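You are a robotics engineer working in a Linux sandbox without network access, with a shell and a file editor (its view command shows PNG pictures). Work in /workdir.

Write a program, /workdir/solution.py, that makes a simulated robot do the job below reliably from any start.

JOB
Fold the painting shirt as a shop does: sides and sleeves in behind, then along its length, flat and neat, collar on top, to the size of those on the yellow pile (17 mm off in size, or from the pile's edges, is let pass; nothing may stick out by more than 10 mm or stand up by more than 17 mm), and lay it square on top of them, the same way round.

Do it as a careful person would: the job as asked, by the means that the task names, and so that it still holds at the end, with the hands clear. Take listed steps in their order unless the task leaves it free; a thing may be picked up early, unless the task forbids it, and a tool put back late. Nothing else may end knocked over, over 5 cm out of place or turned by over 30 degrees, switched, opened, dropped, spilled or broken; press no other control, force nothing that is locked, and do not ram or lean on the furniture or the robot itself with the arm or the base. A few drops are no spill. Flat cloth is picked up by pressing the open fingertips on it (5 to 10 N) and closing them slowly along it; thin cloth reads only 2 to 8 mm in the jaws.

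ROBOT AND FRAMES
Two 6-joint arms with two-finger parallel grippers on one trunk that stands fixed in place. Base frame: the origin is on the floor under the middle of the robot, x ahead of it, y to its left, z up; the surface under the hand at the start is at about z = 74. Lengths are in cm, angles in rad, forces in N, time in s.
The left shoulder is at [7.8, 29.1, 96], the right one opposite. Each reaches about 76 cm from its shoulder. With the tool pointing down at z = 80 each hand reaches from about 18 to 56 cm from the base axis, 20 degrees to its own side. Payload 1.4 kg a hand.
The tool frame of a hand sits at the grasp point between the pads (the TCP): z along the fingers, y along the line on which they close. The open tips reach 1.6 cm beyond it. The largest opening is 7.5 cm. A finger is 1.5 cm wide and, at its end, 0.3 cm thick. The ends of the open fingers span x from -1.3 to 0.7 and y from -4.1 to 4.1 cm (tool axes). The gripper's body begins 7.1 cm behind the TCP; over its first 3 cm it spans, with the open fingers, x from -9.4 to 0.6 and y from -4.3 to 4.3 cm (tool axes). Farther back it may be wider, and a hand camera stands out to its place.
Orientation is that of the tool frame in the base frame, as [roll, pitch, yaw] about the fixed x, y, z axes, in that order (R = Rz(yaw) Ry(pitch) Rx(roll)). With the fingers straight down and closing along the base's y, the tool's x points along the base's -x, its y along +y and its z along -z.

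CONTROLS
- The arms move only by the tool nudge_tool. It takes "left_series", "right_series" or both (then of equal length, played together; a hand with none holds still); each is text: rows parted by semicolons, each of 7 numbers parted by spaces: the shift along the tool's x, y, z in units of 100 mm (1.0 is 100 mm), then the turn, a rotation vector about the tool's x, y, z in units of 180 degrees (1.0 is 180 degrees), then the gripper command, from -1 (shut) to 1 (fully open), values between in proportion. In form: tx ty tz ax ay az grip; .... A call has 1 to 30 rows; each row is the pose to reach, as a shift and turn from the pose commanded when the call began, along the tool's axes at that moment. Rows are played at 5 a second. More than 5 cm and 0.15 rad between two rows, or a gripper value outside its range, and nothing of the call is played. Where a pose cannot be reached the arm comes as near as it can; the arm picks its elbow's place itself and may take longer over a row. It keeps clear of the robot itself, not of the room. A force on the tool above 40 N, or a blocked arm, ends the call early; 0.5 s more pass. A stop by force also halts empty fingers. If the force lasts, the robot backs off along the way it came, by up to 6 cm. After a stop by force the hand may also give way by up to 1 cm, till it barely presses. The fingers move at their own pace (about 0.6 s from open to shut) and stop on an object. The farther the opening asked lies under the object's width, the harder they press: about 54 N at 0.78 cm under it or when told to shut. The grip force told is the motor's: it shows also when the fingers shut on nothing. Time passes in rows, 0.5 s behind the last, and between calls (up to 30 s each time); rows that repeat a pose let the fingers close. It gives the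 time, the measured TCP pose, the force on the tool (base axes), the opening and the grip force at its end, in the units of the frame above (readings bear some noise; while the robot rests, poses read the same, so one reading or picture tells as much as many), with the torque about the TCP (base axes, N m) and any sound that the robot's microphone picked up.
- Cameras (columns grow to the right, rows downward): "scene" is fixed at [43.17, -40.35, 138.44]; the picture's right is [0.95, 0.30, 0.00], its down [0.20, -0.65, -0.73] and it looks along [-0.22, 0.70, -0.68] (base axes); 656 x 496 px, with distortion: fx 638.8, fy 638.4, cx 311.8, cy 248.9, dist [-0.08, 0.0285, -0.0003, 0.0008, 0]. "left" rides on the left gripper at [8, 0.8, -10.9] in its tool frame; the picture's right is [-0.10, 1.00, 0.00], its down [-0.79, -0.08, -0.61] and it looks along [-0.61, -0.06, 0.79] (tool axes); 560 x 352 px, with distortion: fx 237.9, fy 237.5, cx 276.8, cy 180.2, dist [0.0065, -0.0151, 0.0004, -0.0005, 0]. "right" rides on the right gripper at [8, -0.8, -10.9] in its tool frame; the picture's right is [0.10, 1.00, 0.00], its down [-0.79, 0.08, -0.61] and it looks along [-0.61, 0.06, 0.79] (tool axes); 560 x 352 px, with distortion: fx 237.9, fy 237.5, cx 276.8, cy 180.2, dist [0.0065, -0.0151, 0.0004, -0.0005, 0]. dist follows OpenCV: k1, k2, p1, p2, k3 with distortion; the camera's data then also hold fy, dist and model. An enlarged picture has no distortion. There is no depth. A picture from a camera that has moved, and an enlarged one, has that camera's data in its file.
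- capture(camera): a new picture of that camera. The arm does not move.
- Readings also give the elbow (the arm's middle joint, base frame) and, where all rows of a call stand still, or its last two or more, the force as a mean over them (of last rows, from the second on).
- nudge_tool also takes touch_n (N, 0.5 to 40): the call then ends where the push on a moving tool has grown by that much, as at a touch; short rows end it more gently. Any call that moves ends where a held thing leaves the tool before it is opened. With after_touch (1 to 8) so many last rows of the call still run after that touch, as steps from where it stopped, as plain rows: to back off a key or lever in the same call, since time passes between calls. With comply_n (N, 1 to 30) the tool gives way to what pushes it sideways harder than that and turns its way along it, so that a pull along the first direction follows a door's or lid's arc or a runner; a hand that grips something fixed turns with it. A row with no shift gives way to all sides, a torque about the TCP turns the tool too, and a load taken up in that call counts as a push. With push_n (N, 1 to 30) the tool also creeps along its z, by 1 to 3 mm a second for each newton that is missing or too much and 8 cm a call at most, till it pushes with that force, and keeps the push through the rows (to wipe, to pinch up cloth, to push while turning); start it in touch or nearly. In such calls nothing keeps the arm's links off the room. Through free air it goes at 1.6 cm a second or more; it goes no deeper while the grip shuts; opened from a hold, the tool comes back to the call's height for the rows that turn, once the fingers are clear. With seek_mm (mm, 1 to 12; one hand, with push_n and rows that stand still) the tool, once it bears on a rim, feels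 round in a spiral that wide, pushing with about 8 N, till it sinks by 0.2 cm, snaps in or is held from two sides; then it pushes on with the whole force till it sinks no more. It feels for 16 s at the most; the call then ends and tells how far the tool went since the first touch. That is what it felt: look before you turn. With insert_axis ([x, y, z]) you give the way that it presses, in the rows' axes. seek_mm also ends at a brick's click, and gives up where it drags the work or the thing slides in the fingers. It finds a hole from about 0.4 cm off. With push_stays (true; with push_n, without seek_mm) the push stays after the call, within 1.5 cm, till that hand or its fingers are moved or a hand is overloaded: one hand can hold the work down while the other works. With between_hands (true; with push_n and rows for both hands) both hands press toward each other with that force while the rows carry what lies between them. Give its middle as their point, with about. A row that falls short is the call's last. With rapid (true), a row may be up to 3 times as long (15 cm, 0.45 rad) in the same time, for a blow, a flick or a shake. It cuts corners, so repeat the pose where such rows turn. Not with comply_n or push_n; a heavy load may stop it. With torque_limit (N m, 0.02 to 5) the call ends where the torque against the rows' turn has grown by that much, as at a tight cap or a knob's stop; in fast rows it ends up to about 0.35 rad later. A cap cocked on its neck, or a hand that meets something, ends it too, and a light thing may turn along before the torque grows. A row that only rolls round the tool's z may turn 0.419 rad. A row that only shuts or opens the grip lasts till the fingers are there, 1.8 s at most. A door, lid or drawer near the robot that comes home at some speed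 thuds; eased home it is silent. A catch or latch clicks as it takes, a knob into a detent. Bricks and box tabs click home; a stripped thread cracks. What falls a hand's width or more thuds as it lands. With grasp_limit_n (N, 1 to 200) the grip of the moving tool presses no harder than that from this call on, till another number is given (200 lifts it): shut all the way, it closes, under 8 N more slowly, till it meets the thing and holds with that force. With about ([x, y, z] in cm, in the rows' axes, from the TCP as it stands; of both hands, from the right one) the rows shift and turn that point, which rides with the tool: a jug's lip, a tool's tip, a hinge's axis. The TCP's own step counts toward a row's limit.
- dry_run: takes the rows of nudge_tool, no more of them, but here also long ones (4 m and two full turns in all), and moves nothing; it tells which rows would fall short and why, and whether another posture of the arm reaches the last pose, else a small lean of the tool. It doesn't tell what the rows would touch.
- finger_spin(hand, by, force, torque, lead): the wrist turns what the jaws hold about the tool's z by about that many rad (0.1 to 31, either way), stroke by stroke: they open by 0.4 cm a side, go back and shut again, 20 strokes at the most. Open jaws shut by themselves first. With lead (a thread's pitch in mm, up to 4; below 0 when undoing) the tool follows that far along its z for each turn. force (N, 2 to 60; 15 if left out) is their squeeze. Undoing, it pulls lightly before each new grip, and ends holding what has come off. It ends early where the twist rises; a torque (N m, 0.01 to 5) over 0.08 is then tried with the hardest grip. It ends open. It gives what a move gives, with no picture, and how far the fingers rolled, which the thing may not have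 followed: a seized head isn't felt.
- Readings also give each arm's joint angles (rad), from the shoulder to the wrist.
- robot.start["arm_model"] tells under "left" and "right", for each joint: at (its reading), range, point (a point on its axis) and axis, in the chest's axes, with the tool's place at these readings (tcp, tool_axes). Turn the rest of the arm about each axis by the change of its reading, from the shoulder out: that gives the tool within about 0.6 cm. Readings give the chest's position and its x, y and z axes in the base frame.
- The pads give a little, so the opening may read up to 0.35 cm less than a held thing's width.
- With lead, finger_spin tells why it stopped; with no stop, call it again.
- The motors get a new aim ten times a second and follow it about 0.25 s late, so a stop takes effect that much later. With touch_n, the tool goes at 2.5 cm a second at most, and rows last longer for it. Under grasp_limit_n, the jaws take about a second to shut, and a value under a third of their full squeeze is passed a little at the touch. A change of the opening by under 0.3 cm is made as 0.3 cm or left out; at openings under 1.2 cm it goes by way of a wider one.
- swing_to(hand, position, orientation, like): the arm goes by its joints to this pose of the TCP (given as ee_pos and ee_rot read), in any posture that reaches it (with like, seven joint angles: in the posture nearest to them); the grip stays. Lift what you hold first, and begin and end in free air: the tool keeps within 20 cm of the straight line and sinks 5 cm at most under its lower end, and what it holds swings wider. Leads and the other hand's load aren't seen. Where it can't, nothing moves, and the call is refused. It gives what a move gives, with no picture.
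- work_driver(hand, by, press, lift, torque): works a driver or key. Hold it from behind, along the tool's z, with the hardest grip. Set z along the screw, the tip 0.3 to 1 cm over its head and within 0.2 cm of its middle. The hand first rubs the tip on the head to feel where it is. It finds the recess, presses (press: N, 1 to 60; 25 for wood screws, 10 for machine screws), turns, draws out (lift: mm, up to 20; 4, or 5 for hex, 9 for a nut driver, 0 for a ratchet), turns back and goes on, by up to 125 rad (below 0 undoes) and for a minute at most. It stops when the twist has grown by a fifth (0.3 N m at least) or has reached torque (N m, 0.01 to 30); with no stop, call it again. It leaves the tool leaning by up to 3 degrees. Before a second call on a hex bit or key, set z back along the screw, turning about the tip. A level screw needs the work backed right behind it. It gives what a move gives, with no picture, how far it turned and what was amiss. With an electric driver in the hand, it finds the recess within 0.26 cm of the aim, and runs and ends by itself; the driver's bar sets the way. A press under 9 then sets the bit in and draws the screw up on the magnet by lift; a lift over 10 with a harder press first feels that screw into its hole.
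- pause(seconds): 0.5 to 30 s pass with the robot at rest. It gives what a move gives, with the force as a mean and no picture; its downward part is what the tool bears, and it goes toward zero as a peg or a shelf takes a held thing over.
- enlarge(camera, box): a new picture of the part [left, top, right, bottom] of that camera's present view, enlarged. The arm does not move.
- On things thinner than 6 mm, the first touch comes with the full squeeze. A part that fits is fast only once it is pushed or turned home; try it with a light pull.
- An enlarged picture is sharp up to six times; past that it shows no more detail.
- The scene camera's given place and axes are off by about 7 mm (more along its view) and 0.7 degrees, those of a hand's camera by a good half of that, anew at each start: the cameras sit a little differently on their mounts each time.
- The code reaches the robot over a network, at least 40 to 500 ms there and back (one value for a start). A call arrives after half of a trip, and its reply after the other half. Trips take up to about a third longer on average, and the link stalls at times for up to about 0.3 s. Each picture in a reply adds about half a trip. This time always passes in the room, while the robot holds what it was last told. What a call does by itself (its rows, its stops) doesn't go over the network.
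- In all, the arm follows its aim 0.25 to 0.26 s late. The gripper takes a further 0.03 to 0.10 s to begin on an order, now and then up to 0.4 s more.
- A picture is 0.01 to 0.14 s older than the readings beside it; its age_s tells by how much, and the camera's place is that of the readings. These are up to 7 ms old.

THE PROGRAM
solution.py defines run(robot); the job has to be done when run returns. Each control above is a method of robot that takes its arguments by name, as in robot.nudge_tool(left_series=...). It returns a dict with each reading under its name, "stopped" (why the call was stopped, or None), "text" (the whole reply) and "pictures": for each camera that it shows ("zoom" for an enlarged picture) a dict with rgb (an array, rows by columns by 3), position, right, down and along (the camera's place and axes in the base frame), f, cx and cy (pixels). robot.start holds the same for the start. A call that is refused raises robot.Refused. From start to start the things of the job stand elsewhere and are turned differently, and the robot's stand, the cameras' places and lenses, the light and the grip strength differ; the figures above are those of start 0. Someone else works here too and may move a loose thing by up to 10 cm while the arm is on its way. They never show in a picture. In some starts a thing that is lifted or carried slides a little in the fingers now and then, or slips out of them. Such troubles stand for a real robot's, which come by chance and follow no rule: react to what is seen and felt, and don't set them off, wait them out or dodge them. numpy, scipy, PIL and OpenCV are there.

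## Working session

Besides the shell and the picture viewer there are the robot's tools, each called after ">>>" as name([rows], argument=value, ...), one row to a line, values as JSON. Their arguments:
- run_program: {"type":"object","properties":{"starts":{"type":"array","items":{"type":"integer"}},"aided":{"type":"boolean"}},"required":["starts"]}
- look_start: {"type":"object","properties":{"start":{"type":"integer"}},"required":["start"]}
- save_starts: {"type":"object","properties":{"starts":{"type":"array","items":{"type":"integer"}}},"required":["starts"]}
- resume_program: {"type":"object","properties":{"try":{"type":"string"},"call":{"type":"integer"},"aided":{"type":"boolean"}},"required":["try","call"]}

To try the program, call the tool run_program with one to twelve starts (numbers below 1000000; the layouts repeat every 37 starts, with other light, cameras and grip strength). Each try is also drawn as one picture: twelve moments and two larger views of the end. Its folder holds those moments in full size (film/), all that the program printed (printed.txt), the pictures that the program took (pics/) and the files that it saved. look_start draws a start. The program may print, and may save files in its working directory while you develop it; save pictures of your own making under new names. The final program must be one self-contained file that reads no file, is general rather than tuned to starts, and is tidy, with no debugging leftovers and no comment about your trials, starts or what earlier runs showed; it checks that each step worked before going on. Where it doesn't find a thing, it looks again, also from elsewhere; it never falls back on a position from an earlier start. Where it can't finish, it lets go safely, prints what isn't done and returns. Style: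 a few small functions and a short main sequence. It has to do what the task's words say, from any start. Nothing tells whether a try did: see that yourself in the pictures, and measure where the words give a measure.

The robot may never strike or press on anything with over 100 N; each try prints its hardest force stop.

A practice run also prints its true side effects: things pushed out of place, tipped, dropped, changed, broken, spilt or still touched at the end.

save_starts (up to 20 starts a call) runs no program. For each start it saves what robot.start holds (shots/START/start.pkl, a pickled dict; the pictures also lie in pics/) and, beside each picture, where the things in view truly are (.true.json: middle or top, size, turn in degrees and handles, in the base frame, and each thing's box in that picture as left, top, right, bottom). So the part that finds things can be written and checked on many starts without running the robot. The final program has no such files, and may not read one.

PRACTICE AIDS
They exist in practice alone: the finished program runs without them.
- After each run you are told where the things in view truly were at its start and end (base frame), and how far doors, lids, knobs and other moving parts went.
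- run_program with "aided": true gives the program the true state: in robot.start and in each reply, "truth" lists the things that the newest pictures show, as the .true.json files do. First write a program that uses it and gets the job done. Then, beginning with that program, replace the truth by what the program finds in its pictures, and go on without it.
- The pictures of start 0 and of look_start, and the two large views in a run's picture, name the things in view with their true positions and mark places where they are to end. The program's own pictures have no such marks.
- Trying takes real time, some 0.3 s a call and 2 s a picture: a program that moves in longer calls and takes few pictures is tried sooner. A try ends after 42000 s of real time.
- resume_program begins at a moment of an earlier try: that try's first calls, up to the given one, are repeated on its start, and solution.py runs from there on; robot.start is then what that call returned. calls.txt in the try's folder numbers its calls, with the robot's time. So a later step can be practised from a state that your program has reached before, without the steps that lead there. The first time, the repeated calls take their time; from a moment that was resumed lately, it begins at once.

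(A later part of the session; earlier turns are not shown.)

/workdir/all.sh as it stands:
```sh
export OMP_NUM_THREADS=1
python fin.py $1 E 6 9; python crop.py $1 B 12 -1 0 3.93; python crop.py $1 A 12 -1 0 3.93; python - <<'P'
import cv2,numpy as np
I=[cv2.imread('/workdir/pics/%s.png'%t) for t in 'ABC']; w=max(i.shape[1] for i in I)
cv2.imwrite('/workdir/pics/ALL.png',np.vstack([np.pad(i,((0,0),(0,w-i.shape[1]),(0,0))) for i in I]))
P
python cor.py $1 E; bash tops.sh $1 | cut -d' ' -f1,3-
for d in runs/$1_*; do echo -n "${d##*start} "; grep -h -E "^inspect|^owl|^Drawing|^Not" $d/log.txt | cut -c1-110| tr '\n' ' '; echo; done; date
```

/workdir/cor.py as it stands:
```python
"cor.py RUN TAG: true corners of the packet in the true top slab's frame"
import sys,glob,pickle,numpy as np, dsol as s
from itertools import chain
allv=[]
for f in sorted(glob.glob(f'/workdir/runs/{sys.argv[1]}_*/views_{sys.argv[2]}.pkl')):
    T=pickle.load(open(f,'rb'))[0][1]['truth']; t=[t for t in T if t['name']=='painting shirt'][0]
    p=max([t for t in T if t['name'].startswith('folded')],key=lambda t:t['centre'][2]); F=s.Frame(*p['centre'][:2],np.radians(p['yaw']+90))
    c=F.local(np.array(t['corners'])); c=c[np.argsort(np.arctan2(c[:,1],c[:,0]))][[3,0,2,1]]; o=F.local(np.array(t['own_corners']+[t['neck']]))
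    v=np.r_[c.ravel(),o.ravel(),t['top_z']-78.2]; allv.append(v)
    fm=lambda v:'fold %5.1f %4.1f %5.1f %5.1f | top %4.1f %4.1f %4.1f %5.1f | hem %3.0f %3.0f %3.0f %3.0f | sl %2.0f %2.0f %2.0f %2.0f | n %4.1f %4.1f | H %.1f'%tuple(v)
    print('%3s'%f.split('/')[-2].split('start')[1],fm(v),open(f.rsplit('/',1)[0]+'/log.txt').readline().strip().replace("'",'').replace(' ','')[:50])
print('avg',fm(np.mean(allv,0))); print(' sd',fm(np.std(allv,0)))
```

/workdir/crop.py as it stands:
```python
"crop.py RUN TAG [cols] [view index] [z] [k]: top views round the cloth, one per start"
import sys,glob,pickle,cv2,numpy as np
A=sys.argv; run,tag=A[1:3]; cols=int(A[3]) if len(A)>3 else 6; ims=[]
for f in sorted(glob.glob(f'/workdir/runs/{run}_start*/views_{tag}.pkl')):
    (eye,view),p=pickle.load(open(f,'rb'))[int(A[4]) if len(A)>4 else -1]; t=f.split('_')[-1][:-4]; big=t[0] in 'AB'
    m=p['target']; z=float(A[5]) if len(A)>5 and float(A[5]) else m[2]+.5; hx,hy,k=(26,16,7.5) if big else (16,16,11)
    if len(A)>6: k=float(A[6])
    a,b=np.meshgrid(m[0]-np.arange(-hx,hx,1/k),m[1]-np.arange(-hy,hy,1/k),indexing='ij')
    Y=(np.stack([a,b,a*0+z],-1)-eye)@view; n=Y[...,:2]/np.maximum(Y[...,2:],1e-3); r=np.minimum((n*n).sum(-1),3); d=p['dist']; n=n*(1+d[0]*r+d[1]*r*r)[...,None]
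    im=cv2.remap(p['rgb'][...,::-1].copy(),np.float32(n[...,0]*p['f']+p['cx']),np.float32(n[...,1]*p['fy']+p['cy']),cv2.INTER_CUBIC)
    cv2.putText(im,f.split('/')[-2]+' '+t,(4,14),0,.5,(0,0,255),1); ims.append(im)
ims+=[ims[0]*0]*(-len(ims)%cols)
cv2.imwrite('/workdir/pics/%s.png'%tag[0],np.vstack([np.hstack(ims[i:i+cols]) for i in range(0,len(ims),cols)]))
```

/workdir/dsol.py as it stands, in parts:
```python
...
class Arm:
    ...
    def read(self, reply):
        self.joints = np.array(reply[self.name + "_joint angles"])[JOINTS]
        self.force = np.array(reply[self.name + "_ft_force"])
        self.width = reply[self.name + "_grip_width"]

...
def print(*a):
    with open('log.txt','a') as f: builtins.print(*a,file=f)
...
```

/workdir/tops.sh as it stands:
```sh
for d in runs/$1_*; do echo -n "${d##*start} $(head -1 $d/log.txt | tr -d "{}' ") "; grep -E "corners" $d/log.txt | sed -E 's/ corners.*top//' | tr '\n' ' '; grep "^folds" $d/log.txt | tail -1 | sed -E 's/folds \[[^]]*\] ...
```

>>> run_program(starts=[3707,3744,3781,3818,3855,3892,3929,3966,4003,4040,4077,4114], aided=true)

```text
start 3707: the program ran to its end; ended at 241 s after 139 calls; force stops 0; side effects: none; picture: runs/046_start3707/film.png
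truly, at the start (base frame, cm): painting shirt middle [44.4, 13.0, 74.2], its own corners (two of the hem, then the upper outer ends) [[22.4, 31.1, 74.2], [20.2, -2.1, 74.2], [54.2, -13.0, 74.3], [57.5, 37.4, 74.3]], the middle of its top edge [64.6, 11.6, 74.2], 100% lying open; folded painting shirt middle [32.8, -21.8, 77.1], turned -91.0 degrees; folded painting shirt middle [33.8, -21.6, 75.0], turned -94.0 degrees
truly, at the end (base frame, cm): painting shirt middle [32.1, -21.5, 79.4], its own corners (two of the hem, then the upper outer ends) [[39.8, -19.2, 78.7], [40.2, -24.5, 78.6], [35.6, -18.8, 79.3], [37.3, -27.6, 79.8]], the middle of its top edge [44.5, -21.9, 78.1], 27% lying open; folded painting shirt middle [32.8, -21.8, 77.1], turned -91.0 degrees; folded painting shirt middle [33.8, -21.6, 75.0], turned -94.0 degrees

start 3744: the program ran to its end; ended at 199 s after 139 calls; force stops 0; side effects: none; picture: runs/046_start3744/film.png
truly, at the start (base frame, cm): painting shirt middle [44.4, 13.0, 74.2], its own corners (two of the hem, then the upper outer ends) [[22.4, 31.1, 74.2], [20.2, -2.1, 74.2], [54.2, -13.0, 74.3], [57.5, 37.4, 74.3]], the middle of its top edge [64.6, 11.6, 74.2], 100% lying open; folded painting shirt middle [32.8, -21.8, 77.1], turned -91.0 degrees; folded painting shirt middle [33.8, -21.6, 75.0], turned -94.0 degrees
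truly, at the end (base frame, cm): painting shirt middle [32.1, -21.5, 79.4], its own corners (two of the hem, then the upper outer ends) [[41.1, -19.6, 78.9], [42.1, -23.2, 78.6], [36.1, -18.7, 79.0], [34.9, -26.3, 79.4]], the middle of its top edge [43.6, -22.2, 78.3], 25% lying open; folded painting shirt middle [32.8, -21.8, 77.1], turned -91.0 degrees; folded painting shirt middle [33.8, -21.6, 75.0], turned -94.0 degrees

start 3781: the program ran to its end; ended at 274 s after 137 calls; force stops 0; side effects: none; picture: runs/046_start3781/film.png
truly, at the start (base frame, cm): painting shirt middle [44.4, 13.0, 74.2], its own corners (two of the hem, then the upper outer ends) [[22.4, 31.1, 74.2], [20.2, -2.1, 74.2], [54.2, -13.0, 74.3], [57.5, 37.4, 74.3]], the middle of its top edge [64.6, 11.6, 74.2], 100% lying open; folded painting shirt middle [32.8, -21.8, 77.1], turned -91.0 degrees; folded painting shirt middle [33.8, -21.6, 75.0], turned -94.0 degrees
truly, at the end (base frame, cm): painting shirt middle [31.8, -21.3, 79.2], its own corners (two of the hem, then the upper outer ends) [[40.9, -17.9, 78.9], [41.4, -22.2, 78.6], [37.3, -17.5, 79.1], [37.5, -27.4, 79.8]], the middle of its top edge [43.1, -22.2, 78.3], 27% lying open; folded painting shirt middle [32.8, -21.8, 77.1], turned -91.0 degrees; folded painting shirt middle [33.8, -21.6, 75.0], turned -94.0 degrees

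start 3818: the program ran to its end; ended at 233 s after 139 calls; force stops 0; side effects: none; picture: runs/046_start3818/film.png
truly, at the start (base frame, cm): painting shirt middle [44.4, 13.0, 74.2], its own corners (two of the hem, then the upper outer ends) [[22.4, 31.1, 74.2], [20.2, -2.1, 74.2], [54.2, -13.0, 74.3], [57.5, 37.4, 74.3]], the middle of its top edge [64.6, 11.6, 74.2], 100% lying open; folded painting shirt middle [32.8, -21.8, 77.1], turned -91.0 degrees; folded painting shirt middle [33.8, -21.6, 75.0], turned -94.0 degrees
truly, at the end (base frame, cm): painting shirt middle [31.7, -21.3, 79.3], its own corners (two of the hem, then the upper outer ends) [[38.9, -20.7, 78.5], [39.2, -24.4, 78.6], [36.5, -19.5, 79.0], [36.8, -27.2, 79.7]], the middle of its top edge [44.2, -21.8, 78.3], 28% lying open; folded painting shirt middle [32.8, -21.8, 77.1], turned -91.0 degrees; folded painting shirt middle [33.8, -21.6, 75.0], turned -94.0 degrees

start 3855: the program ran to its end; ended at 224 s after 140 calls; force stops 0; side effects: none; picture: runs/046_start3855/film.png
truly, at the start (base frame, cm): painting shirt middle [44.4, 13.0, 74.2], its own corners (two of the hem, then the upper outer ends) [[22.4, 31.1, 74.2], [20.2, -2.1, 74.2], [54.2, -13.0, 74.3], [57.5, 37.4, 74.3]], the middle of its top edge [64.6, 11.6, 74.2], 100% lying open; folded painting shirt middle [32.8, -21.8, 77.1], turned -91.0 degrees; folded painting shirt middle [33.8, -21.6, 75.0], turned -94.0 degrees
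truly, at the end (base frame, cm): painting shirt middle [31.6, -22.1, 79.4], its own corners (two of the hem, then the upper outer ends) [[40.8, -21.1, 78.6], [41.9, -25.5, 78.6], [35.0, -21.3, 79.0], [34.1, -26.6, 79.5]], the middle of its top edge [42.8, -21.5, 78.3], 25% lying open; folded painting shirt middle [32.8, -21.8, 77.1], turned -91.0 degrees; folded painting shirt middle [33.8, -21.6, 75.0], turned -94.0 degrees

start 3892: the program ran to its end; ended at 215 s after 136 calls; force stops 0; side effects: none; picture: runs/046_start3892/film.png
truly, at the start (base frame, cm): painting shirt middle [44.4, 13.0, 74.2], its own corners (two of the hem, then the upper outer ends) [[22.4, 31.1, 74.2], [20.2, -2.1, 74.2], [54.2, -13.0, 74.3], [57.5, 37.4, 74.3]], the middle of its top edge [64.6, 11.6, 74.2], 100% lying open; folded painting shirt middle [32.8, -21.8, 77.1], turned -91.0 degrees; folded painting shirt middle [33.8, -21.6, 75.0], turned -94.0 degrees
truly, at the end (base frame, cm): painting shirt middle [32.0, -21.7, 79.4], its own corners (two of the hem, then the upper outer ends) [[41.2, -20.0, 78.8], [41.6, -26.0, 78.5], [35.1, -17.8, 79.1], [35.5, -27.5, 80.0]], the middle of its top edge [42.9, -21.9, 78.4], 26% lying open; folded painting shirt middle [32.8, -21.8, 77.1], turned -91.0 degrees; folded painting shirt middle [33.8, -21.6, 75.0], turned -94.0 degrees

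start 3929: the program ran to its end; ended at 196 s after 140 calls; force stops 0; side effects: none; picture: runs/046_start3929/film.png
truly, at the start (base frame, cm): painting shirt middle [44.4, 13.0, 74.2], its own corners (two of the hem, then the upper outer ends) [[22.4, 31.1, 74.2], [20.2, -2.1, 74.2], [54.2, -13.0, 74.3], [57.5, 37.4, 74.3]], the middle of its top edge [64.6, 11.6, 74.2], 100% lying open; folded painting shirt middle [32.8, -21.8, 77.1], turned -91.0 degrees; folded painting shirt middle [33.8, -21.6, 75.0], turned -94.0 degrees
truly, at the end (base frame, cm): painting shirt middle [32.6, -21.7, 79.3], its own corners (two of the hem, then the upper outer ends) [[41.4, -18.8, 78.5], [42.0, -25.1, 78.8], [36.2, -17.6, 79.1], [38.8, -27.0, 80.3]], the middle of its top edge [43.7, -22.7, 78.3], 27% lying open; folded painting shirt middle [32.8, -21.8, 77.1], turned -91.0 degrees; folded painting shirt middle [33.8, -21.6, 75.0], turned -94.0 degrees

start 3966: the program ran to its end; ended at 205 s after 139 calls; force stops 0; side effects: none; picture: runs/046_start3966/film.png
truly, at the start (base frame, cm): painting shirt middle [44.4, 13.0, 74.2], its own corners (two of the hem, then the upper outer ends) [[22.4, 31.1, 74.2], [20.2, -2.1, 74.2], [54.2, -13.0, 74.3], [57.5, 37.4, 74.3]], the middle of its top edge [64.6, 11.6, 74.2], 100% lying open; folded painting shirt middle [32.8, -21.8, 77.1], turned -91.0 degrees; folded painting shirt middle [33.8, -21.6, 75.0], turned -94.0 degrees
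truly, at the end (base frame, cm): painting shirt middle [31.5, -21.8, 79.4], its own corners (two of the hem, then the upper outer ends) [[40.6, -21.4, 78.8], [41.6, -26.2, 78.6], [32.4, -27.3, 80.8], [33.8, -23.9, 80.0]], the middle of its top edge [42.8, -21.6, 78.3], 25% lying open; folded painting shirt middle [32.8, -21.8, 77.1], turned -91.0 degrees; folded painting shirt middle [33.8, -21.6, 75.0], turned -94.0 degrees

start 4003: the program ran to its end; ended at 204 s after 138 calls; force stops 0; side effects: none; picture: runs/046_start4003/film.png
truly, at the start (base frame, cm): painting shirt middle [44.4, 13.0, 74.2], its own corners (two of the hem, then the upper outer ends) [[22.4, 31.1, 74.2], [20.2, -2.1, 74.2], [54.2, -13.0, 74.3], [57.5, 37.4, 74.3]], the middle of its top edge [64.6, 11.6, 74.2], 100% lying open; folded painting shirt middle [32.8, -21.8, 77.1], turned -91.0 degrees; folded painting shirt middle [33.8, -21.6, 75.0], turned -94.0 degrees
truly, at the end (base frame, cm): painting shirt middle [32.1, -21.8, 79.3], its own corners (two of the hem, then the upper outer ends) [[41.2, -19.9, 78.8], [41.8, -23.1, 78.6], [36.4, -17.3, 79.1], [35.9, -28.2, 79.4]], the middle of its top edge [43.7, -22.3, 78.3], 27% lying open; folded painting shirt middle [32.8, -21.8, 77.1], turned -91.0 degrees; folded painting shirt middle [33.8, -21.6, 75.0], turned -94.0 degrees

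start 4040: the program ran to its end; ended at 215 s after 139 calls; force stops 0; side effects: none; picture: runs/046_start4040/film.png
truly, at the start (base frame, cm): painting shirt middle [44.4, 13.0, 74.2], its own corners (two of the hem, then the upper outer ends) [[22.4, 31.1, 74.2], [20.2, -2.1, 74.2], [54.2, -13.0, 74.3], [57.5, 37.4, 74.3]], the middle of its top edge [64.6, 11.6, 74.2], 100% lying open; folded painting shirt middle [32.8, -21.8, 77.1], turned -91.0 degrees; folded painting shirt middle [33.8, -21.6, 75.0], turned -94.0 degrees
truly, at the end (base frame, cm): painting shirt middle [32.4, -21.1, 79.3], its own corners (two of the hem, then the upper outer ends) [[41.8, -17.9, 78.5], [41.8, -24.2, 78.6], [37.0, -17.3, 79.1], [38.0, -26.7, 80.0]], the middle of its top edge [44.0, -20.9, 78.3], 27% lying open; folded painting shirt middle [32.8, -21.8, 77.1], turned -91.0 degrees; folded painting shirt middle [33.8, -21.6, 75.0], turned -94.0 degrees

start 4077: the program ran to its end; ended at 251 s after 151 calls; force stops 0; side effects: none; picture: runs/046_start4077/film.png
truly, at the start (base frame, cm): painting shirt middle [44.4, 13.0, 74.2], its own corners (two of the hem, then the upper outer ends) [[22.4, 31.1, 74.2], [20.2, -2.1, 74.2], [54.2, -13.0, 74.3], [57.5, 37.4, 74.3]], the middle of its top edge [64.6, 11.6, 74.2], 100% lying open; folded painting shirt middle [32.8, -21.8, 77.1], turned -91.0 degrees; folded painting shirt middle [33.8, -21.6, 75.0], turned -94.0 degrees
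truly, at the end (base frame, cm): painting shirt middle [31.7, -22.0, 79.8], its own corners (two of the hem, then the upper outer ends) [[38.2, -23.9, 78.4], [39.8, -26.8, 78.3], [34.1, -19.8, 78.7], [35.0, -25.4, 80.4]], the middle of its top edge [41.4, -21.0, 78.3], 24% lying open; folded painting shirt middle [32.8, -21.8, 77.1], turned -91.0 degrees; folded painting shirt middle [33.8, -21.6, 75.0], turned -94.0 degrees

start 4114: the program ran to its end; ended at 216 s after 138 calls; force stops 0; side effects: none; picture: runs/046_start4114/film.png
truly, at the start (base frame, cm): painting shirt middle [44.4, 13.0, 74.2], its own corners (two of the hem, then the upper outer ends) [[22.4, 31.1, 74.2], [20.2, -2.1, 74.2], [54.2, -13.0, 74.3], [57.5, 37.4, 74.3]], the middle of its top edge [64.6, 11.6, 74.2], 100% lying open; folded painting shirt middle [32.8, -21.8, 77.1], turned -91.0 degrees; folded painting shirt middle [33.8, -21.6, 75.0], turned -94.0 degrees
truly, at the end (base frame, cm): painting shirt middle [32.2, -21.4, 79.3], its own corners (two of the hem, then the upper outer ends) [[41.8, -18.2, 78.6], [41.3, -24.8, 78.7], [36.3, -20.9, 78.6], [36.2, -26.4, 79.6]], the middle of its top edge [43.8, -20.9, 78.3], 27% lying open; folded painting shirt middle [32.8, -21.8, 77.1], turned -91.0 degrees; folded painting shirt middle [33.8, -21.6, 75.0], turned -94.0 degrees
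```

```bash
cd /workdir && bash all.sh 046; grep -h "The pile with" runs/046_*/log.txt | cut -c39- | tr '\n' ' '
```

```text
3707 fold -11.2  7.9 -11.1  -6.9 | top 10.7  9.0 10.4  -8.0 | hem   7   3   7  -3 | sl  3  3  5 -6 | n 11.7  0.1 | H 3.8 {leans:(0.12,-0.13)}
3744 fold -10.4  8.2 -10.6  -6.9 | top 10.9  7.9  9.2  -8.1 | hem   8   2   9  -1 | sl  3  3  2 -4 | n 10.8 -0.2 | H 3.1 {leans:(0.12,-0.13)}
3781 fold -10.6  8.4 -10.4  -7.3 | top  9.7  8.9  8.1 -10.0 | hem   8   4   9  -0 | sl  4  4  5 -6 | n 10.3 -0.2 | H 3.0 {leans:(0.15,-0.05)}
3818 fold -11.2  8.7 -11.6  -6.4 | top 10.7  9.1  9.4  -9.5 | hem   6   1   6  -2 | sl  4  2  4 -5 | n 11.4  0.2 | H 3.0 {leans:(0.15,-0.05)}
3855 fold -11.0  7.9 -10.0  -8.1 | top  9.8  8.5  8.6  -8.4 | hem   8   1   9  -4 | sl  2  1  1 -5 | n 10.0  0.5 | H 3.5 {leans:(0.15,-0.05)}
3892 fold -10.2  8.6  -9.7  -8.0 | top 10.5  7.9  9.4  -8.7 | hem   8   2   9  -4 | sl  2  4  3 -6 | n 10.1  0.1 | H 3.1 {leans:(0.15,-0.05)}
3929 fold -10.4  7.5 -10.0  -7.6 | top 10.4  9.4  9.0  -9.5 | hem   9   3   9  -3 | sl  3  4  6 -5 | n 10.9 -0.7 | H 3.2 {leans:(0.15,-0.05)}
3966 fold -10.9  8.6  -9.9  -8.4 | top 10.9  7.4  8.6  -8.1 | hem   8   1   9  -4 | sl -0 -6  1 -2 | n 10.0  0.4 | H 3.4 {leans:(0.15,-0.05)}
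4003 fold -10.1  8.2  -9.6  -8.2 | top 10.5  8.6  9.2  -9.1 | hem   8   2   9  -1 | sl  4  5  3 -6 | n 10.9 -0.3 | H 3.1 {leans:(0.15,-0.05)}
4040 fold -10.4  7.9 -10.5  -7.0 | top 10.1 10.2  9.3  -8.7 | hem   9   4   9  -2 | sl  4  5  5 -5 | n 11.2  1.1 | H 3.4 {leans:(0.15,-0.05)}
4077 fold -10.8  9.2  -8.4  -7.1 | top  9.6  8.7  9.5  -7.6 | hem   5  -2   7  -5 | sl  1  2  2 -4 | n  8.6  0.9 | H 4.5 {leans:(0.12,-0.13)}
4114 fold -11.1  7.8 -10.6  -6.8 | top 10.2  9.2 10.2  -7.8 | hem   9   4   9  -3 | sl  3  1  3 -5 | n 11.0  1.1 | H 3.0 {leans:(0.15,-0.05)}
avg fold -10.7  8.3 -10.2  -7.4 | top 10.3  8.7  9.2  -8.6 | hem   8   2   8  -3 | sl  3  2  3 -5 | n 10.6  0.2 | H 3.3
 sd fold   0.4  0.5   0.8   0.6 | top  0.4  0.7  0.6   0.7 | hem   1   2   1   1 | sl  1  3  2  1 | n  0.8  0.6 | H 0.4
3707 A 76.4 B 76.5 C 82.2 E 82.0 [-1, 1] [8.7 8.3 6.9 7.1]  left 0.72  right 0.65  
3744 A 75.9 B 76.5 C 82.4 E 81.3 [-1, 1] [8.2 7.8 7.7 7.2]  left 0.78  right 0.70  
3781 A 76.1 B 76.6 C 82.0 E 81.2 [-1, 1] [7.9 7.7 8.4 7.2]  left 0.79  right 0.68  
3818 A 76.0 B 76.4 C 82.1 E 81.2 [-1, 1] [9.1 8.2 6.4 8. ]  left 0.73  right 0.70  
3855 A 75.8 B 76.6 C 82.2 E 81.7 [-1, 1] [9.  7.4 7.6 7.6]  left 0.67  right 0.72  
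3892 A 76.2 B 77.2 C 82.6 E 81.3 [-1, 1] [9.2 7.1 7.5 7.2]  left 0.70  right 0.64  
3929 A 76.1 B 76.8 C 82.4 E 81.4 [-1, 1] [8.6 7.5 7.8 7.3]  left 0.64  right 0.67  
3966 A 76.0 B 77.1 C 82.5 E 81.6 [-1, 1] [8.2 9.7 9.5 6.2]  left 0.71  right 0.74  
4003 A 76.2 B 76.7 C 82.2 E 81.3 [-1, 1] [7.6 8.4 8.2 7.2]  left 0.77  right 0.64  
4040 A 75.8 B 76.6 C 82.7 E 81.6 [-1, 1] [8.6 7.6 7.3 6.9]  left 0.73  right 0.70  
4077 A 76.0 B 78.2 C 83.9 E 82.7 [-1, 1] [8.  8.9 8.2 6.5]  left 0.45  right 1.05  
4114 A 75.8 B 76.7 C 82.5 E 81.2 [-1, 1] [8.4 7.8 7.9 7. ]  left 0.73  right 0.62  
3707 owl [-0.   0.5  1.4] owl [0.9 0.4 1.6] 
3744 owl [-0.2  0.   1.4] owl [0.3 0.8 1.6] 
3781 owl [-0.4  0.4  1.5] owl [-0.3  0.4  1.6] 
3818 owl [-0.   0.1  1.4] owl [1.1 0.4 1.6] 
3855 owl [-0.3  0.3  1.5] owl [-0.5  0.5  1.7] 
3892 owl [-0.3  0.   1.5] owl [-0.1  1.1  1.4] 
3929 owl [-0.3 -0.2  1.4] owl [-0.3 -0.1  1.5] 
3966 owl [-0.1 -0.1  1.4] owl [0.1 0.9 1.3] 
4003 owl [-0.6 -0.   1.4] owl [-0.5  0.8  1.5] 
4040 owl [-0.4  0.1  1.5] owl [0.2 0.9 1.6] 
4077 owl [-0.5  0.   1.5] owl [0.4 2.5 1.8] owl [-0.7  0.1  1.5] owl [0.4 2.3 1.8] owl [-0.6  0.1  1.5] 
4114 owl [-0.3  0.3  1.5] owl [0.1 0.7 1.6] 
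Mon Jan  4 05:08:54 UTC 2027
 23.9 by 18.0 cm.  23.1 by 18.1 cm.  23.0 by 19.9 cm.  24.1 by 19.0 cm.  22.6 by 17.4 cm.  22.6 by 18.4 cm.  22.6 by 18.7 cm.  22.9 by 18.3 cm.  23.2 by 18.5 cm.  22.6 by 19.5 cm.  22.4 by 18.4 cm.  22.9 by 18.5 cm. 
```

View /workdir/pics/ALL.png

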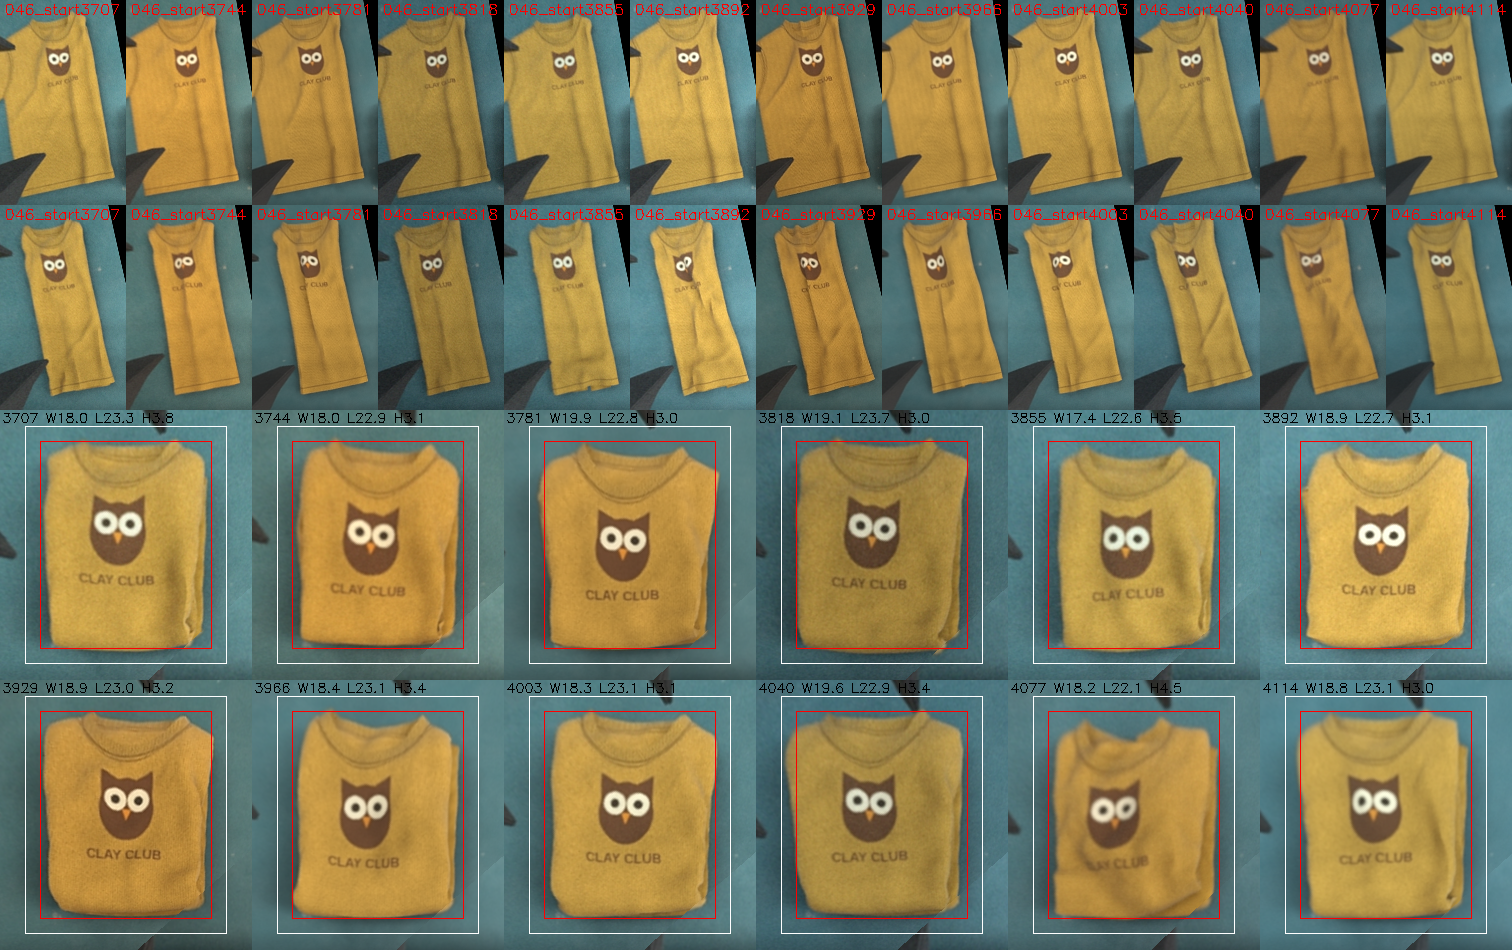

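```bash
cd /workdir && python - <<'E'
import glob,re
for r in range(33,47):
    o=[]
    for d in sorted(glob.glob('runs/%03d_*/log.txt'%r)):
        t=open(d).read(); b=re.findall(r'B corners.*top ([\d.]+)',t); e=re.findall(r'E corners.*top ([\d.]+)',t); f=re.findall(r'folds .*?\] [-\d.]+ \[(-?1)',t)
        if b and e: o.append('%s%s %.1f/%.1f'%(d.split('start')[1][:-8],'R' if f[0]=='-1' else '',float(b[0])-74,float(e[0])-78.2))
    print(r,' | '.join(o))
E
cat runs/046_start4077/log.txt | cut -c1-200 | sed -n 5,28p; cat runs/045_start821/log.txt | cut -c1-200 | sed -n 5,28p
```

```text
33 334 2.7/3.3 | 335 2.9/3.0 | 337R 2.6/3.3 | 338 2.4/2.6 | 340R 2.8/4.2 | 341 2.4/3.1 | 342 2.5/3.4 | 343 2.4/3.1 | 346 2.5/3.1 | 348 2.3/2.8 | 349 2.5/2.7 | 353R 2.7/3.2
34 
35 378 2.6/3.2 | 381 2.6/3.0 | 385 2.6/2.8 | 388 2.6/3.4 | 389 2.7/3.2 | 391 2.9/3.3 | 396 2.5/3.3 | 400 2.7/3.2 | 402 2.3/3.1 | 405 2.6/3.3 | 406 2.6/2.9
36 414R 3.1/3.2 | 418 2.4/3.3 | 425 2.6/3.4 | 426 2.4/3.1 | 427R 2.9/3.4 | 429 2.7/3.0 | 433 2.4/2.9 | 434 2.8/3.0 | 437 2.4/2.7 | 439 2.8/3.1 | 442 3.3/3.5
37 
38 
39 
40 443 2.6/3.1 | 445 2.5/3.0 | 448R 3.2/3.3 | 451R 3.8/4.2 | 453 3.0/3.5 | 455 2.6/3.3 | 460 2.8/3.1 | 462 2.6/2.8 | 464R 2.5/3.3 | 468 2.4/3.1 | 470 2.8/3.7 | 474 2.6/2.9
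41 443 2.6/3.2 | 444 2.8/3.3 | 446 2.2/2.6 | 447 2.5/2.9 | 448R 2.7/3.0 | 449 2.8/3.1 | 450 2.5/3.4 | 452 2.6/3.4 | 453 2.7/3.1 | 454 2.8/3.1 | 468 2.3/3.2 | 470 2.4/3.0
42 
43 
44 1109 2.4/3.1 | 1112 2.8/3.0 | 1113 2.5/3.2 | 1114R 3.2/3.3 | 1115 2.9/3.2 | 1117R 2.4/3.8 | 1118 2.5/3.3 | 1119 2.5/3.0 | 1120 2.6/3.0 | 1121 2.8/2.7 | 468 2.6/3.1 | 470 2.8/3.1
45 488R 2.5/3.3 | 525R 2.9/3.7 | 562R 2.7/3.6 | 599R 3.2/3.8 | 636R 2.8/3.1 | 673R 2.6/3.6 | 710R 2.7/3.8 | 747R 2.8/3.7 | 784R 2.9/3.8 | 821R 4.6/5.2 | 858R 3.1/3.8 | 895R 3.2/2.8
46 3707R 2.5/3.8 | 3744R 2.5/3.1 | 3781R 2.6/3.0 | 3818R 2.4/3.0 | 3855R 2.6/3.5 | 3892R 3.2/3.1 | 3929R 2.8/3.2 | 3966R 3.1/3.4 | 4003R 2.7/3.1 | 4040R 2.6/3.4 | 4077R 4.2/4.5 | 4114R 2.7/3.0
pile P (32.7 -22.0 -3) miss 0.43 err (-0.1 -0.2 -2) lower (1.0 0.2 -3)
pile P (32.4 -22.1 -1) miss 0.12 err (-0.4 -0.3 0) lower (1.0 0.2 -3)
plan 3 1.4 1.8 6 1.3 gap 2.6
changed 0
press left 8.00 0.0 15.2 right 8.00 0.1 7.4
shut 66.0 left 0.45 [0.  0.1 0. ] right 0.45 [-0.1 -0.1  0.2]
held [(0.42, [-0.6, 0.1, -0.1]), (0.42, [0.3, -0.1, -0.2])]
folds [22.9 -1.7] 11.4 [-1] [8.  8.5] eyes [32.5  0.1] [-0.9 -0.1  0.   0.2]
A corners [[0.3, 16.8], [1.0, -0.2], [34.8, 7.0], [34.2, 25.1], [43.1, 0.4]] top 76.0
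plan 2 0.9 1.4 9 1.1 gap 4.8
changed 0
press left 8.00 0.1 13.1 right 8.00 0.1 7.3
shut 102.8 left 0.30 [0.1 0.1 0.1] right 0.20 [-0.2 -0.2  0.1]
held [(0.3, [-0.3, -0.2, -0.1]), (0.2, [0.3, 0.0, 0.0])]
folds [23.6  1.1] 14.5 [-1, 1] [8.  8.9 8.2 6.5] eyes [32.8 -0. ] [-1.  -0.2  0.2  0.8]
B corners [[1.6, -0.9], [0.7, -2.3], [34.7, 5.9], [32.5, -3.5], [42.3, -0.8]] top 78.2
pile N (32.5 -21.9 -1) miss 0.13 err (-0.3 -0.1 -0) lower (1.0 0.2 -3)
N ends at 127.1
plan 1 0.0 0.5 12 0.3 gap 7.1
plan 1 1.1 1.1 0 0.0 gap 2.5
changed 0
press left 10.00 0.3 11.6 right 10.00 0.3 12.5
shut 152.1 left 0.42 [ 0.3 -0.2  0.3] right 1.05 [-0.5  0.3  0.3]
press left 12.00 0.1 9.4
pile P (31.9 -22.2 -1) miss 0.13 err (-0.8 -0.4 0) lower (1.0 0.2 -3)
pile P (32.3 -22.0 -1) miss 0.12 err (-0.5 -0.2 0) lower (1.0 0.2 -3)
plan 3 1.6 1.8 6 1.3 gap 2.2
changed 0
press left 8.00 -0.0 13.8 right 8.00 0.1 8.3
STOP stopped in row 5 (right hand): the held thing left the tool; the commanded pose is now the [(0.46, [4.2, -2.8, 5.1]), (0.53, [0.9, -0.5, 2.8])]
shut 63.2 left 0.30 [-0.1  0.1 -0.1] right 0.34 [-0.1 -0.   0.2]
held [(0.3, [-0.5, 0.2, -0.2]), (0.32, [0.5, -0.1, -0.2])]
folds [22.7 -1.5] 11.8 [-1] [7.9 8.6] eyes [32.8  0.1] [-1.6 -0.6  0.   0.3]
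A corners [[0.5, 16.5], [1.4, -0.4], [33.3, 3.0], [34.6, 24.4], [42.7, 0.4]] top 76.2
plan 2 0.9 1.4 9 1.1 gap 4.9
changed 0
press left 8.00 0.1 15.9 right 8.00 0.2 5.8
shut 100.8 left 0.34 [0.2 0.  0.1] right 0.20 [-0.2 -0.1  0.2]
held [(0.34, [-0.3, -0.0, -0.1]), (0.2, [0.6, 0.5, -0.2])]
folds [24.   0.8] 15.6 [-1, 1] [6.9 8.1 9.  7.3] eyes [32.9 -0. ] [-1.5 -0.2  0.3  0.8]
B corners [[1.7, 0.6], [0.7, -0.8], [32.0, 2.7], [32.6, -4.1], [41.7, -0.9]] top 78.6
pile N (32.4 -22.0 -0) miss 0.09 err (-0.4 -0.2 1) lower (1.0 0.2 -3)
N ends at 124.2
plan 1 0.0 0.5 14 0.4 gap 7.0
plan 1 0.8 0.8 0 0.0 gap 4.0
changed 0
press left 10.00 0.3 10.1 right 10.00 0.3 10.5
shut 153.6 left 0.38 [ 0.2 -0.2  0.3] right 0.82 [-0.6  0.4  0.4]
```

```bash
cd /workdir && python - <<'E'
import glob,re,numpy as np
R=[]
for d in sorted(glob.glob('runs/0[34]*/log.txt')):
    if int(d[5:8])<33: continue
    t=open(d).read()
    if 'B corners' not in t or 'A corners' not in t: continue
    A,B=t.split('A corners')[0],t.split('A corners')[1].split('B corners')[0]
    def w(x): 
        m=re.findall(r'held \[\(([\d.]+),.*\(([\d.]+),',x); return [float(v) for v in m[-1]]
    def f(x):
        m=re.findall(r'folds \[ *([-\d.]+) +([-\d.]+) *\] ([-\d.]+) \[(-?1)',x); return np.array([float(v) for v in m[-1]])
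    a=float(re.findall(r'A corners.*top ([\d.]+)',t)[0])-74; b=float(re.findall(r'B corners.*top ([\d.]+)',t)[0])-74
    pr=re.findall(r'press left [\d.]+ ([-\d.]+) ([-\d.]+) right [\d.]+ ([-\d.]+) ([-\d.]+)',B)
    dd=(f(B)-f(A))[:3]; s=f(A)[3]
    R.append((d[5:-8],s,w(A),a,w(B),b,dd[0],-s*dd[1],-s*dd[2],pr[-1]))
for r in sorted(R,key=lambda r:min(r[4]))[:22]: print('%-14s %2d A %s %.1f  B %s %.1f  dx %.1f dy %.1f da %.1f %s'%r)
print()
for r in sorted(R,key=lambda r:min(r[2]))[:8]: print('%-14s %2d A %s %.1f  B %s %.1f  dx %.1f dy %.1f da %.1f %s'%r)
print()
for r in sorted(R,key=lambda r:-r[5])[:10]: print('%-14s %2d A %s %.1f  B %s %.1f  dx %.1f dy %.1f da %.1f %s'%r)
for s in (1,-1):
    X=np.array([[*r[2],*r[4],*r[5:9]] for r in R if r[1]==s]); print(s,len(X),X.mean(0).round(2),X.std(0).round(2))
E
```

```text
045_start821   -1 A [0.3, 0.32] 2.2  B [0.34, 0.2] 4.6  dx 1.3 dy 2.3 da 3.8 ('0.1', '15.9', '0.2', '5.8')
046_start4077  -1 A [0.42, 0.42] 2.0  B [0.3, 0.2] 4.2  dx 0.7 dy 2.8 da 3.1 ('0.1', '13.1', '0.1', '7.3')
040_start451   -1 A [0.38, 0.45] 2.2  B [0.32, 0.21] 3.8  dx 1.3 dy 5.2 da -0.8 ('0.0', '14.1', '0.0', '6.4')
033_start337   -1 A [0.26, 0.3] 2.9  B [0.33, 0.22] 2.6  dx -0.6 dy 4.0 da -1.0 ('-0.3', '8.7', '0.1', '9.5')
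045_start784   -1 A [0.36, 0.36] 2.1  B [0.31, 0.22] 2.9  dx 0.5 dy 4.6 da -0.2 ('-0.0', '16.8', '-0.5', '8.7')
036_start433    1 A [0.31, 0.29] 2.6  B [0.29, 0.23] 2.4  dx 1.8 dy 3.2 da 1.0 ('-0.0', '13.8', '0.2', '8.6')
041_start443    1 A [0.31, 0.31] 2.3  B [0.27, 0.23] 2.6  dx 1.1 dy 1.3 da 3.2 ('-0.0', '14.2', '0.1', '7.9')
041_start453    1 A [0.27, 0.27] 2.0  B [0.27, 0.23] 2.7  dx 1.4 dy 4.3 da -0.8 ('0.0', '15.5', '-0.3', '8.6')
045_start562   -1 A [0.29, 0.3] 2.0  B [0.29, 0.23] 2.7  dx 0.3 dy 3.1 da 1.8 ('0.1', '14.6', '-0.5', '8.7')
035_start385    1 A [0.27, 0.27] 1.9  B [0.24, 0.37] 2.6  dx -0.8 dy 3.5 da 1.0 ('-0.2', '14.6', '0.3', '11.7')
036_start418    1 A [0.33, 0.27] 2.4  B [0.3, 0.24] 2.4  dx 0.7 dy 0.9 da 4.5 ('-0.1', '14.1', '-0.5', '8.8')
040_start474    1 A [0.28, 0.32] 2.0  B [0.24, 0.32] 2.6  dx 0.0 dy 3.3 da -0.1 ('-0.2', '12.7', '0.1', '8.4')
044_start1114  -1 A [0.24, 0.28] 2.7  B [0.32, 0.24] 3.2  dx -0.4 dy 4.6 da -1.0 ('-0.0', '12.2', '0.1', '8.6')
044_start1118   1 A [0.34, 0.31] 2.0  B [0.27, 0.24] 2.5  dx 1.4 dy 4.8 da -2.5 ('0.1', '13.8', '-0.0', '9.9')
044_start1120   1 A [0.24, 0.29] 2.4  B [0.29, 0.24] 2.6  dx 1.3 dy 3.4 da 0.1 ('0.1', '14.7', '0.1', '9.6')
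033_start334    1 A [0.26, 0.32] 2.2  B [0.29, 0.25] 2.7  dx 2.2 dy 2.7 da 0.4 ('0.1', '15.6', '0.1', '6.5')
035_start378    1 A [0.31, 0.31] 2.1  B [0.25, 0.31] 2.6  dx 1.6 dy 3.4 da 0.8 ('-0.0', '12.6', '0.1', '6.4')
035_start381    1 A [0.28, 0.28] 2.4  B [0.25, 0.42] 2.6  dx 0.6 dy 3.1 da 2.0 ('-0.0', '12.1', '-0.2', '8.8')
035_start406    1 A [0.3, 0.28] 2.5  B [0.25, 0.3] 2.6  dx 0.8 dy 2.3 da 2.2 ('-0.2', '11.5', '-0.0', '6.7')
036_start434    1 A [0.34, 0.4] 2.0  B [0.25, 0.31] 2.8  dx 1.4 dy 5.7 da -2.9 ('-0.1', '16.0', '0.2', '8.2')
033_start343    1 A [0.29, 0.29] 2.6  B [0.26, 0.29] 2.4  dx 0.9 dy 4.7 da -1.2 ('-0.1', '14.3', '-0.1', '9.1')
035_start389    1 A [0.27, 0.42] 2.8  B [0.26, 0.31] 2.7  dx 1.1 dy 3.8 da -0.4 ('-0.1', '11.7', '-0.1', '7.8')

036_start427   -1 A [0.23, 0.29] 2.0  B [0.29, 0.29] 2.9  dx -0.4 dy 3.7 da 1.5 ('-0.1', '12.0', '-0.0', '5.7')
040_start448   -1 A [0.24, 0.29] 2.9  B [0.31, 0.26] 3.2  dx 0.2 dy 4.1 da 0.5 ('-0.2', '8.7', '0.2', '12.8')
044_start1114  -1 A [0.24, 0.28] 2.7  B [0.32, 0.24] 3.2  dx -0.4 dy 4.6 da -1.0 ('-0.0', '12.2', '0.1', '8.6')
044_start1120   1 A [0.24, 0.29] 2.4  B [0.29, 0.24] 2.6  dx 1.3 dy 3.4 da 0.1 ('0.1', '14.7', '0.1', '9.6')
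046_start3855  -1 A [0.24, 0.31] 1.8  B [0.29, 0.34] 2.6  dx -0.4 dy 4.3 da -1.6 ('-0.1', '13.7', '0.1', '8.3')
033_start353   -1 A [0.25, 0.28] 2.2  B [0.3, 0.3] 2.7  dx -0.3 dy 5.5 da -1.8 ('-0.0', '11.6', '-0.1', '8.1')
040_start460    1 A [0.25, 0.29] 1.9  B [0.29, 0.32] 2.8  dx 1.1 dy 4.9 da -2.2 ('-0.1', '13.1', '0.3', '10.1')
040_start464   -1 A [0.25, 0.45] 2.3  B [0.31, 0.3] 2.5  dx -0.9 dy 4.4 da -0.1 ('-0.1', '12.6', '-0.2', '10.3')

045_start821   -1 A [0.3, 0.32] 2.2  B [0.34, 0.2] 4.6  dx 1.3 dy 2.3 da 3.8 ('0.1', '15.9', '0.2', '5.8')
046_start4077  -1 A [0.42, 0.42] 2.0  B [0.3, 0.2] 4.2  dx 0.7 dy 2.8 da 3.1 ('0.1', '13.1', '0.1', '7.3')
040_start451   -1 A [0.38, 0.45] 2.2  B [0.32, 0.21] 3.8  dx 1.3 dy 5.2 da -0.8 ('0.0', '14.1', '0.0', '6.4')
036_start442    1 A [0.26, 0.31] 1.9  B [0.29, 0.31] 3.3  dx 2.5 dy 4.0 da -0.1 ('0.1', '18.4', '-0.0', '8.6')
040_start448   -1 A [0.24, 0.29] 2.9  B [0.31, 0.26] 3.2  dx 0.2 dy 4.1 da 0.5 ('-0.2', '8.7', '0.2', '12.8')
044_start1114  -1 A [0.24, 0.28] 2.7  B [0.32, 0.24] 3.2  dx -0.4 dy 4.6 da -1.0 ('-0.0', '12.2', '0.1', '8.6')
045_start599   -1 A [0.29, 0.3] 2.0  B [0.34, 0.3] 3.2  dx 0.5 dy 4.7 da -0.7 ('0.2', '11.7', '-0.3', '8.4')
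045_start895   -1 A [0.32, 0.35] 1.8  B [0.32, 0.32] 3.2  dx 0.4 dy 3.4 da 2.8 ('0.1', '12.5', '0.1', '11.5')
046_start3892  -1 A [0.3, 0.31] 2.2  B [0.31, 0.31] 3.2  dx -0.3 dy 3.7 da 1.1 ('-0.0', '11.7', '0.1', '6.1')
036_start414   -1 A [0.29, 0.3] 2.2  B [0.31, 0.3] 3.1  dx -0.1 dy 4.2 da -0.5 ('-0.0', '13.5', '-0.2', '7.6')
1 60 [ 0.29  0.32  0.29  0.31  2.6   1.04  3.73 -0.08] [0.04 0.04 0.04 0.05 0.2  0.63 0.98 1.68]
-1 35 [0.29 0.33 0.32 0.31 2.91 0.04 3.85 0.69] [0.04 0.05 0.02 0.07 0.47 0.55 0.97 1.92]
```

View /workdir/runs/046_start4077/film.png

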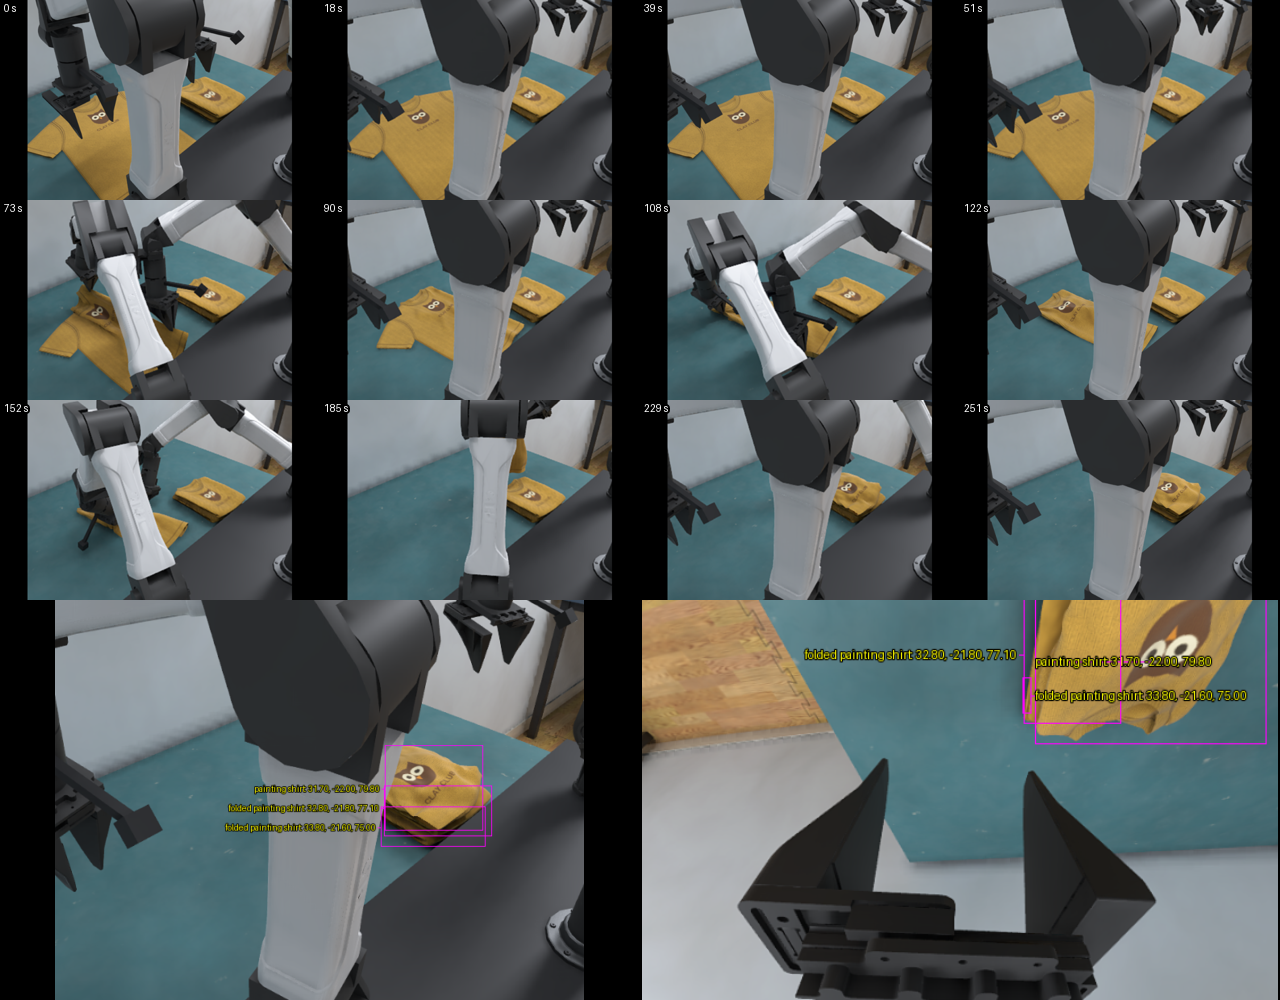

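```bash
cd /workdir && python - <<'E'
import glob,re,numpy as np
R=[]
for d in sorted(glob.glob('runs/0[1-4]*/log.txt')):
    t=open(d).read()
    if 'B corners' not in t or 'A corners' not in t: continue
    A,B=t.split('A corners')[0],t.split('A corners')[1].split('B corners')[0]
    for n,X in (('A',A),('B',B)):
        sh=re.findall(r'shut [\d.]+ left ([\d.]+) .* right ([\d.]+) ',X)
        if len(sh)>1: print(d[5:-8],n,sh,re.findall(n+r' corners.*top ([\d.]+)',t))
    if int(d[5:8])<33: continue
    pr=re.findall(r'press left [\d.]+ ([-\d.]+) ([-\d.]+) right ([\d.]+) ([-\d.]+) ([-\d.]+)',B)
    s=float(re.findall(r'folds \[ *[-\d.]+ +[-\d.]+ *\] [-\d.]+ \[(-?1)',A)[-1])
    b=float(re.findall(r'B corners.*top ([\d.]+)',t)[0])-74
    R.append([s,float(sh[-1][1]),*map(float,pr[-1][2:]),b])
R=np.array(R)
for s in (1,-1):
    X=R[R[:,0]==s][:,1:]; print(s,np.corrcoef(X.T).round(2)[[0,-1]])
print(X[np.argsort(X[:,0])])
E
```

```text
1 [[ 1.    0.03 -0.07 -0.04  0.18]
 [ 0.18 -0.14  0.06  0.07  1.  ]]
-1 [[ 1.    0.09 -0.05  0.02 -0.38]
 [-0.38 -0.12  0.11 -0.27  1.  ]]
[[ 0.2   8.    0.2   5.8   4.6 ]
 [ 0.2   8.    0.1   7.3   4.2 ]
 [ 0.21  8.    0.    6.4   3.8 ]
 [ 0.22 14.5  -0.5   8.7   2.9 ]
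 [ 0.23 14.7  -0.5   8.7   2.7 ]
 [ 0.26  8.    0.2  12.8   3.2 ]
 [ 0.26  8.    0.1   9.5   2.6 ]
 [ 0.28  8.    0.1   8.6   3.2 ]
 [ 0.29  8.    0.3  11.3   2.7 ]
 [ 0.29  8.   -0.    5.7   2.9 ]
 [ 0.29  8.    0.2   9.4   2.5 ]
 [ 0.3  11.   -0.1   8.1   2.7 ]
 [ 0.3   8.    0.1   6.7   2.6 ]
 [ 0.3   8.    0.1   7.3   2.6 ]
 [ 0.3   8.    0.    6.6   2.5 ]
 [ 0.31 10.7  -0.1   8.3   2.8 ]
 [ 0.31  8.    0.1   6.7   2.7 ]
 [ 0.31  8.    0.1   6.1   3.2 ]
 [ 0.31  8.    0.3  10.4   2.5 ]
 [ 0.31  8.    0.1   7.4   3.1 ]
 [ 0.31 11.4  -0.2   7.6   3.1 ]
 [ 0.31 10.8  -0.2   8.    2.4 ]
 [ 0.32  8.    0.1   7.5   2.8 ]
 [ 0.32  8.    0.2  10.2   2.4 ]
 [ 0.32  8.    0.1  11.5   3.2 ]
 [ 0.33 11.7  -0.2   8.1   2.8 ]
 [ 0.34  8.    0.1   6.8   3.1 ]
 [ 0.36  8.    0.1   8.3   2.6 ]
 [ 0.38  8.   -0.1   7.5   2.7 ]
 [ 0.39  8.    0.    9.    2.7 ]
 [ 0.46  8.    0.1   7.    2.6 ]
 [ 0.5   8.    0.    6.4   2.8 ]
 [ 0.51  8.    0.2   8.1   2.9 ]
 [ 0.51 13.5  -0.2  10.3   2.5 ]
 [ 0.51 13.5  -0.3   8.4   3.2 ]]
```

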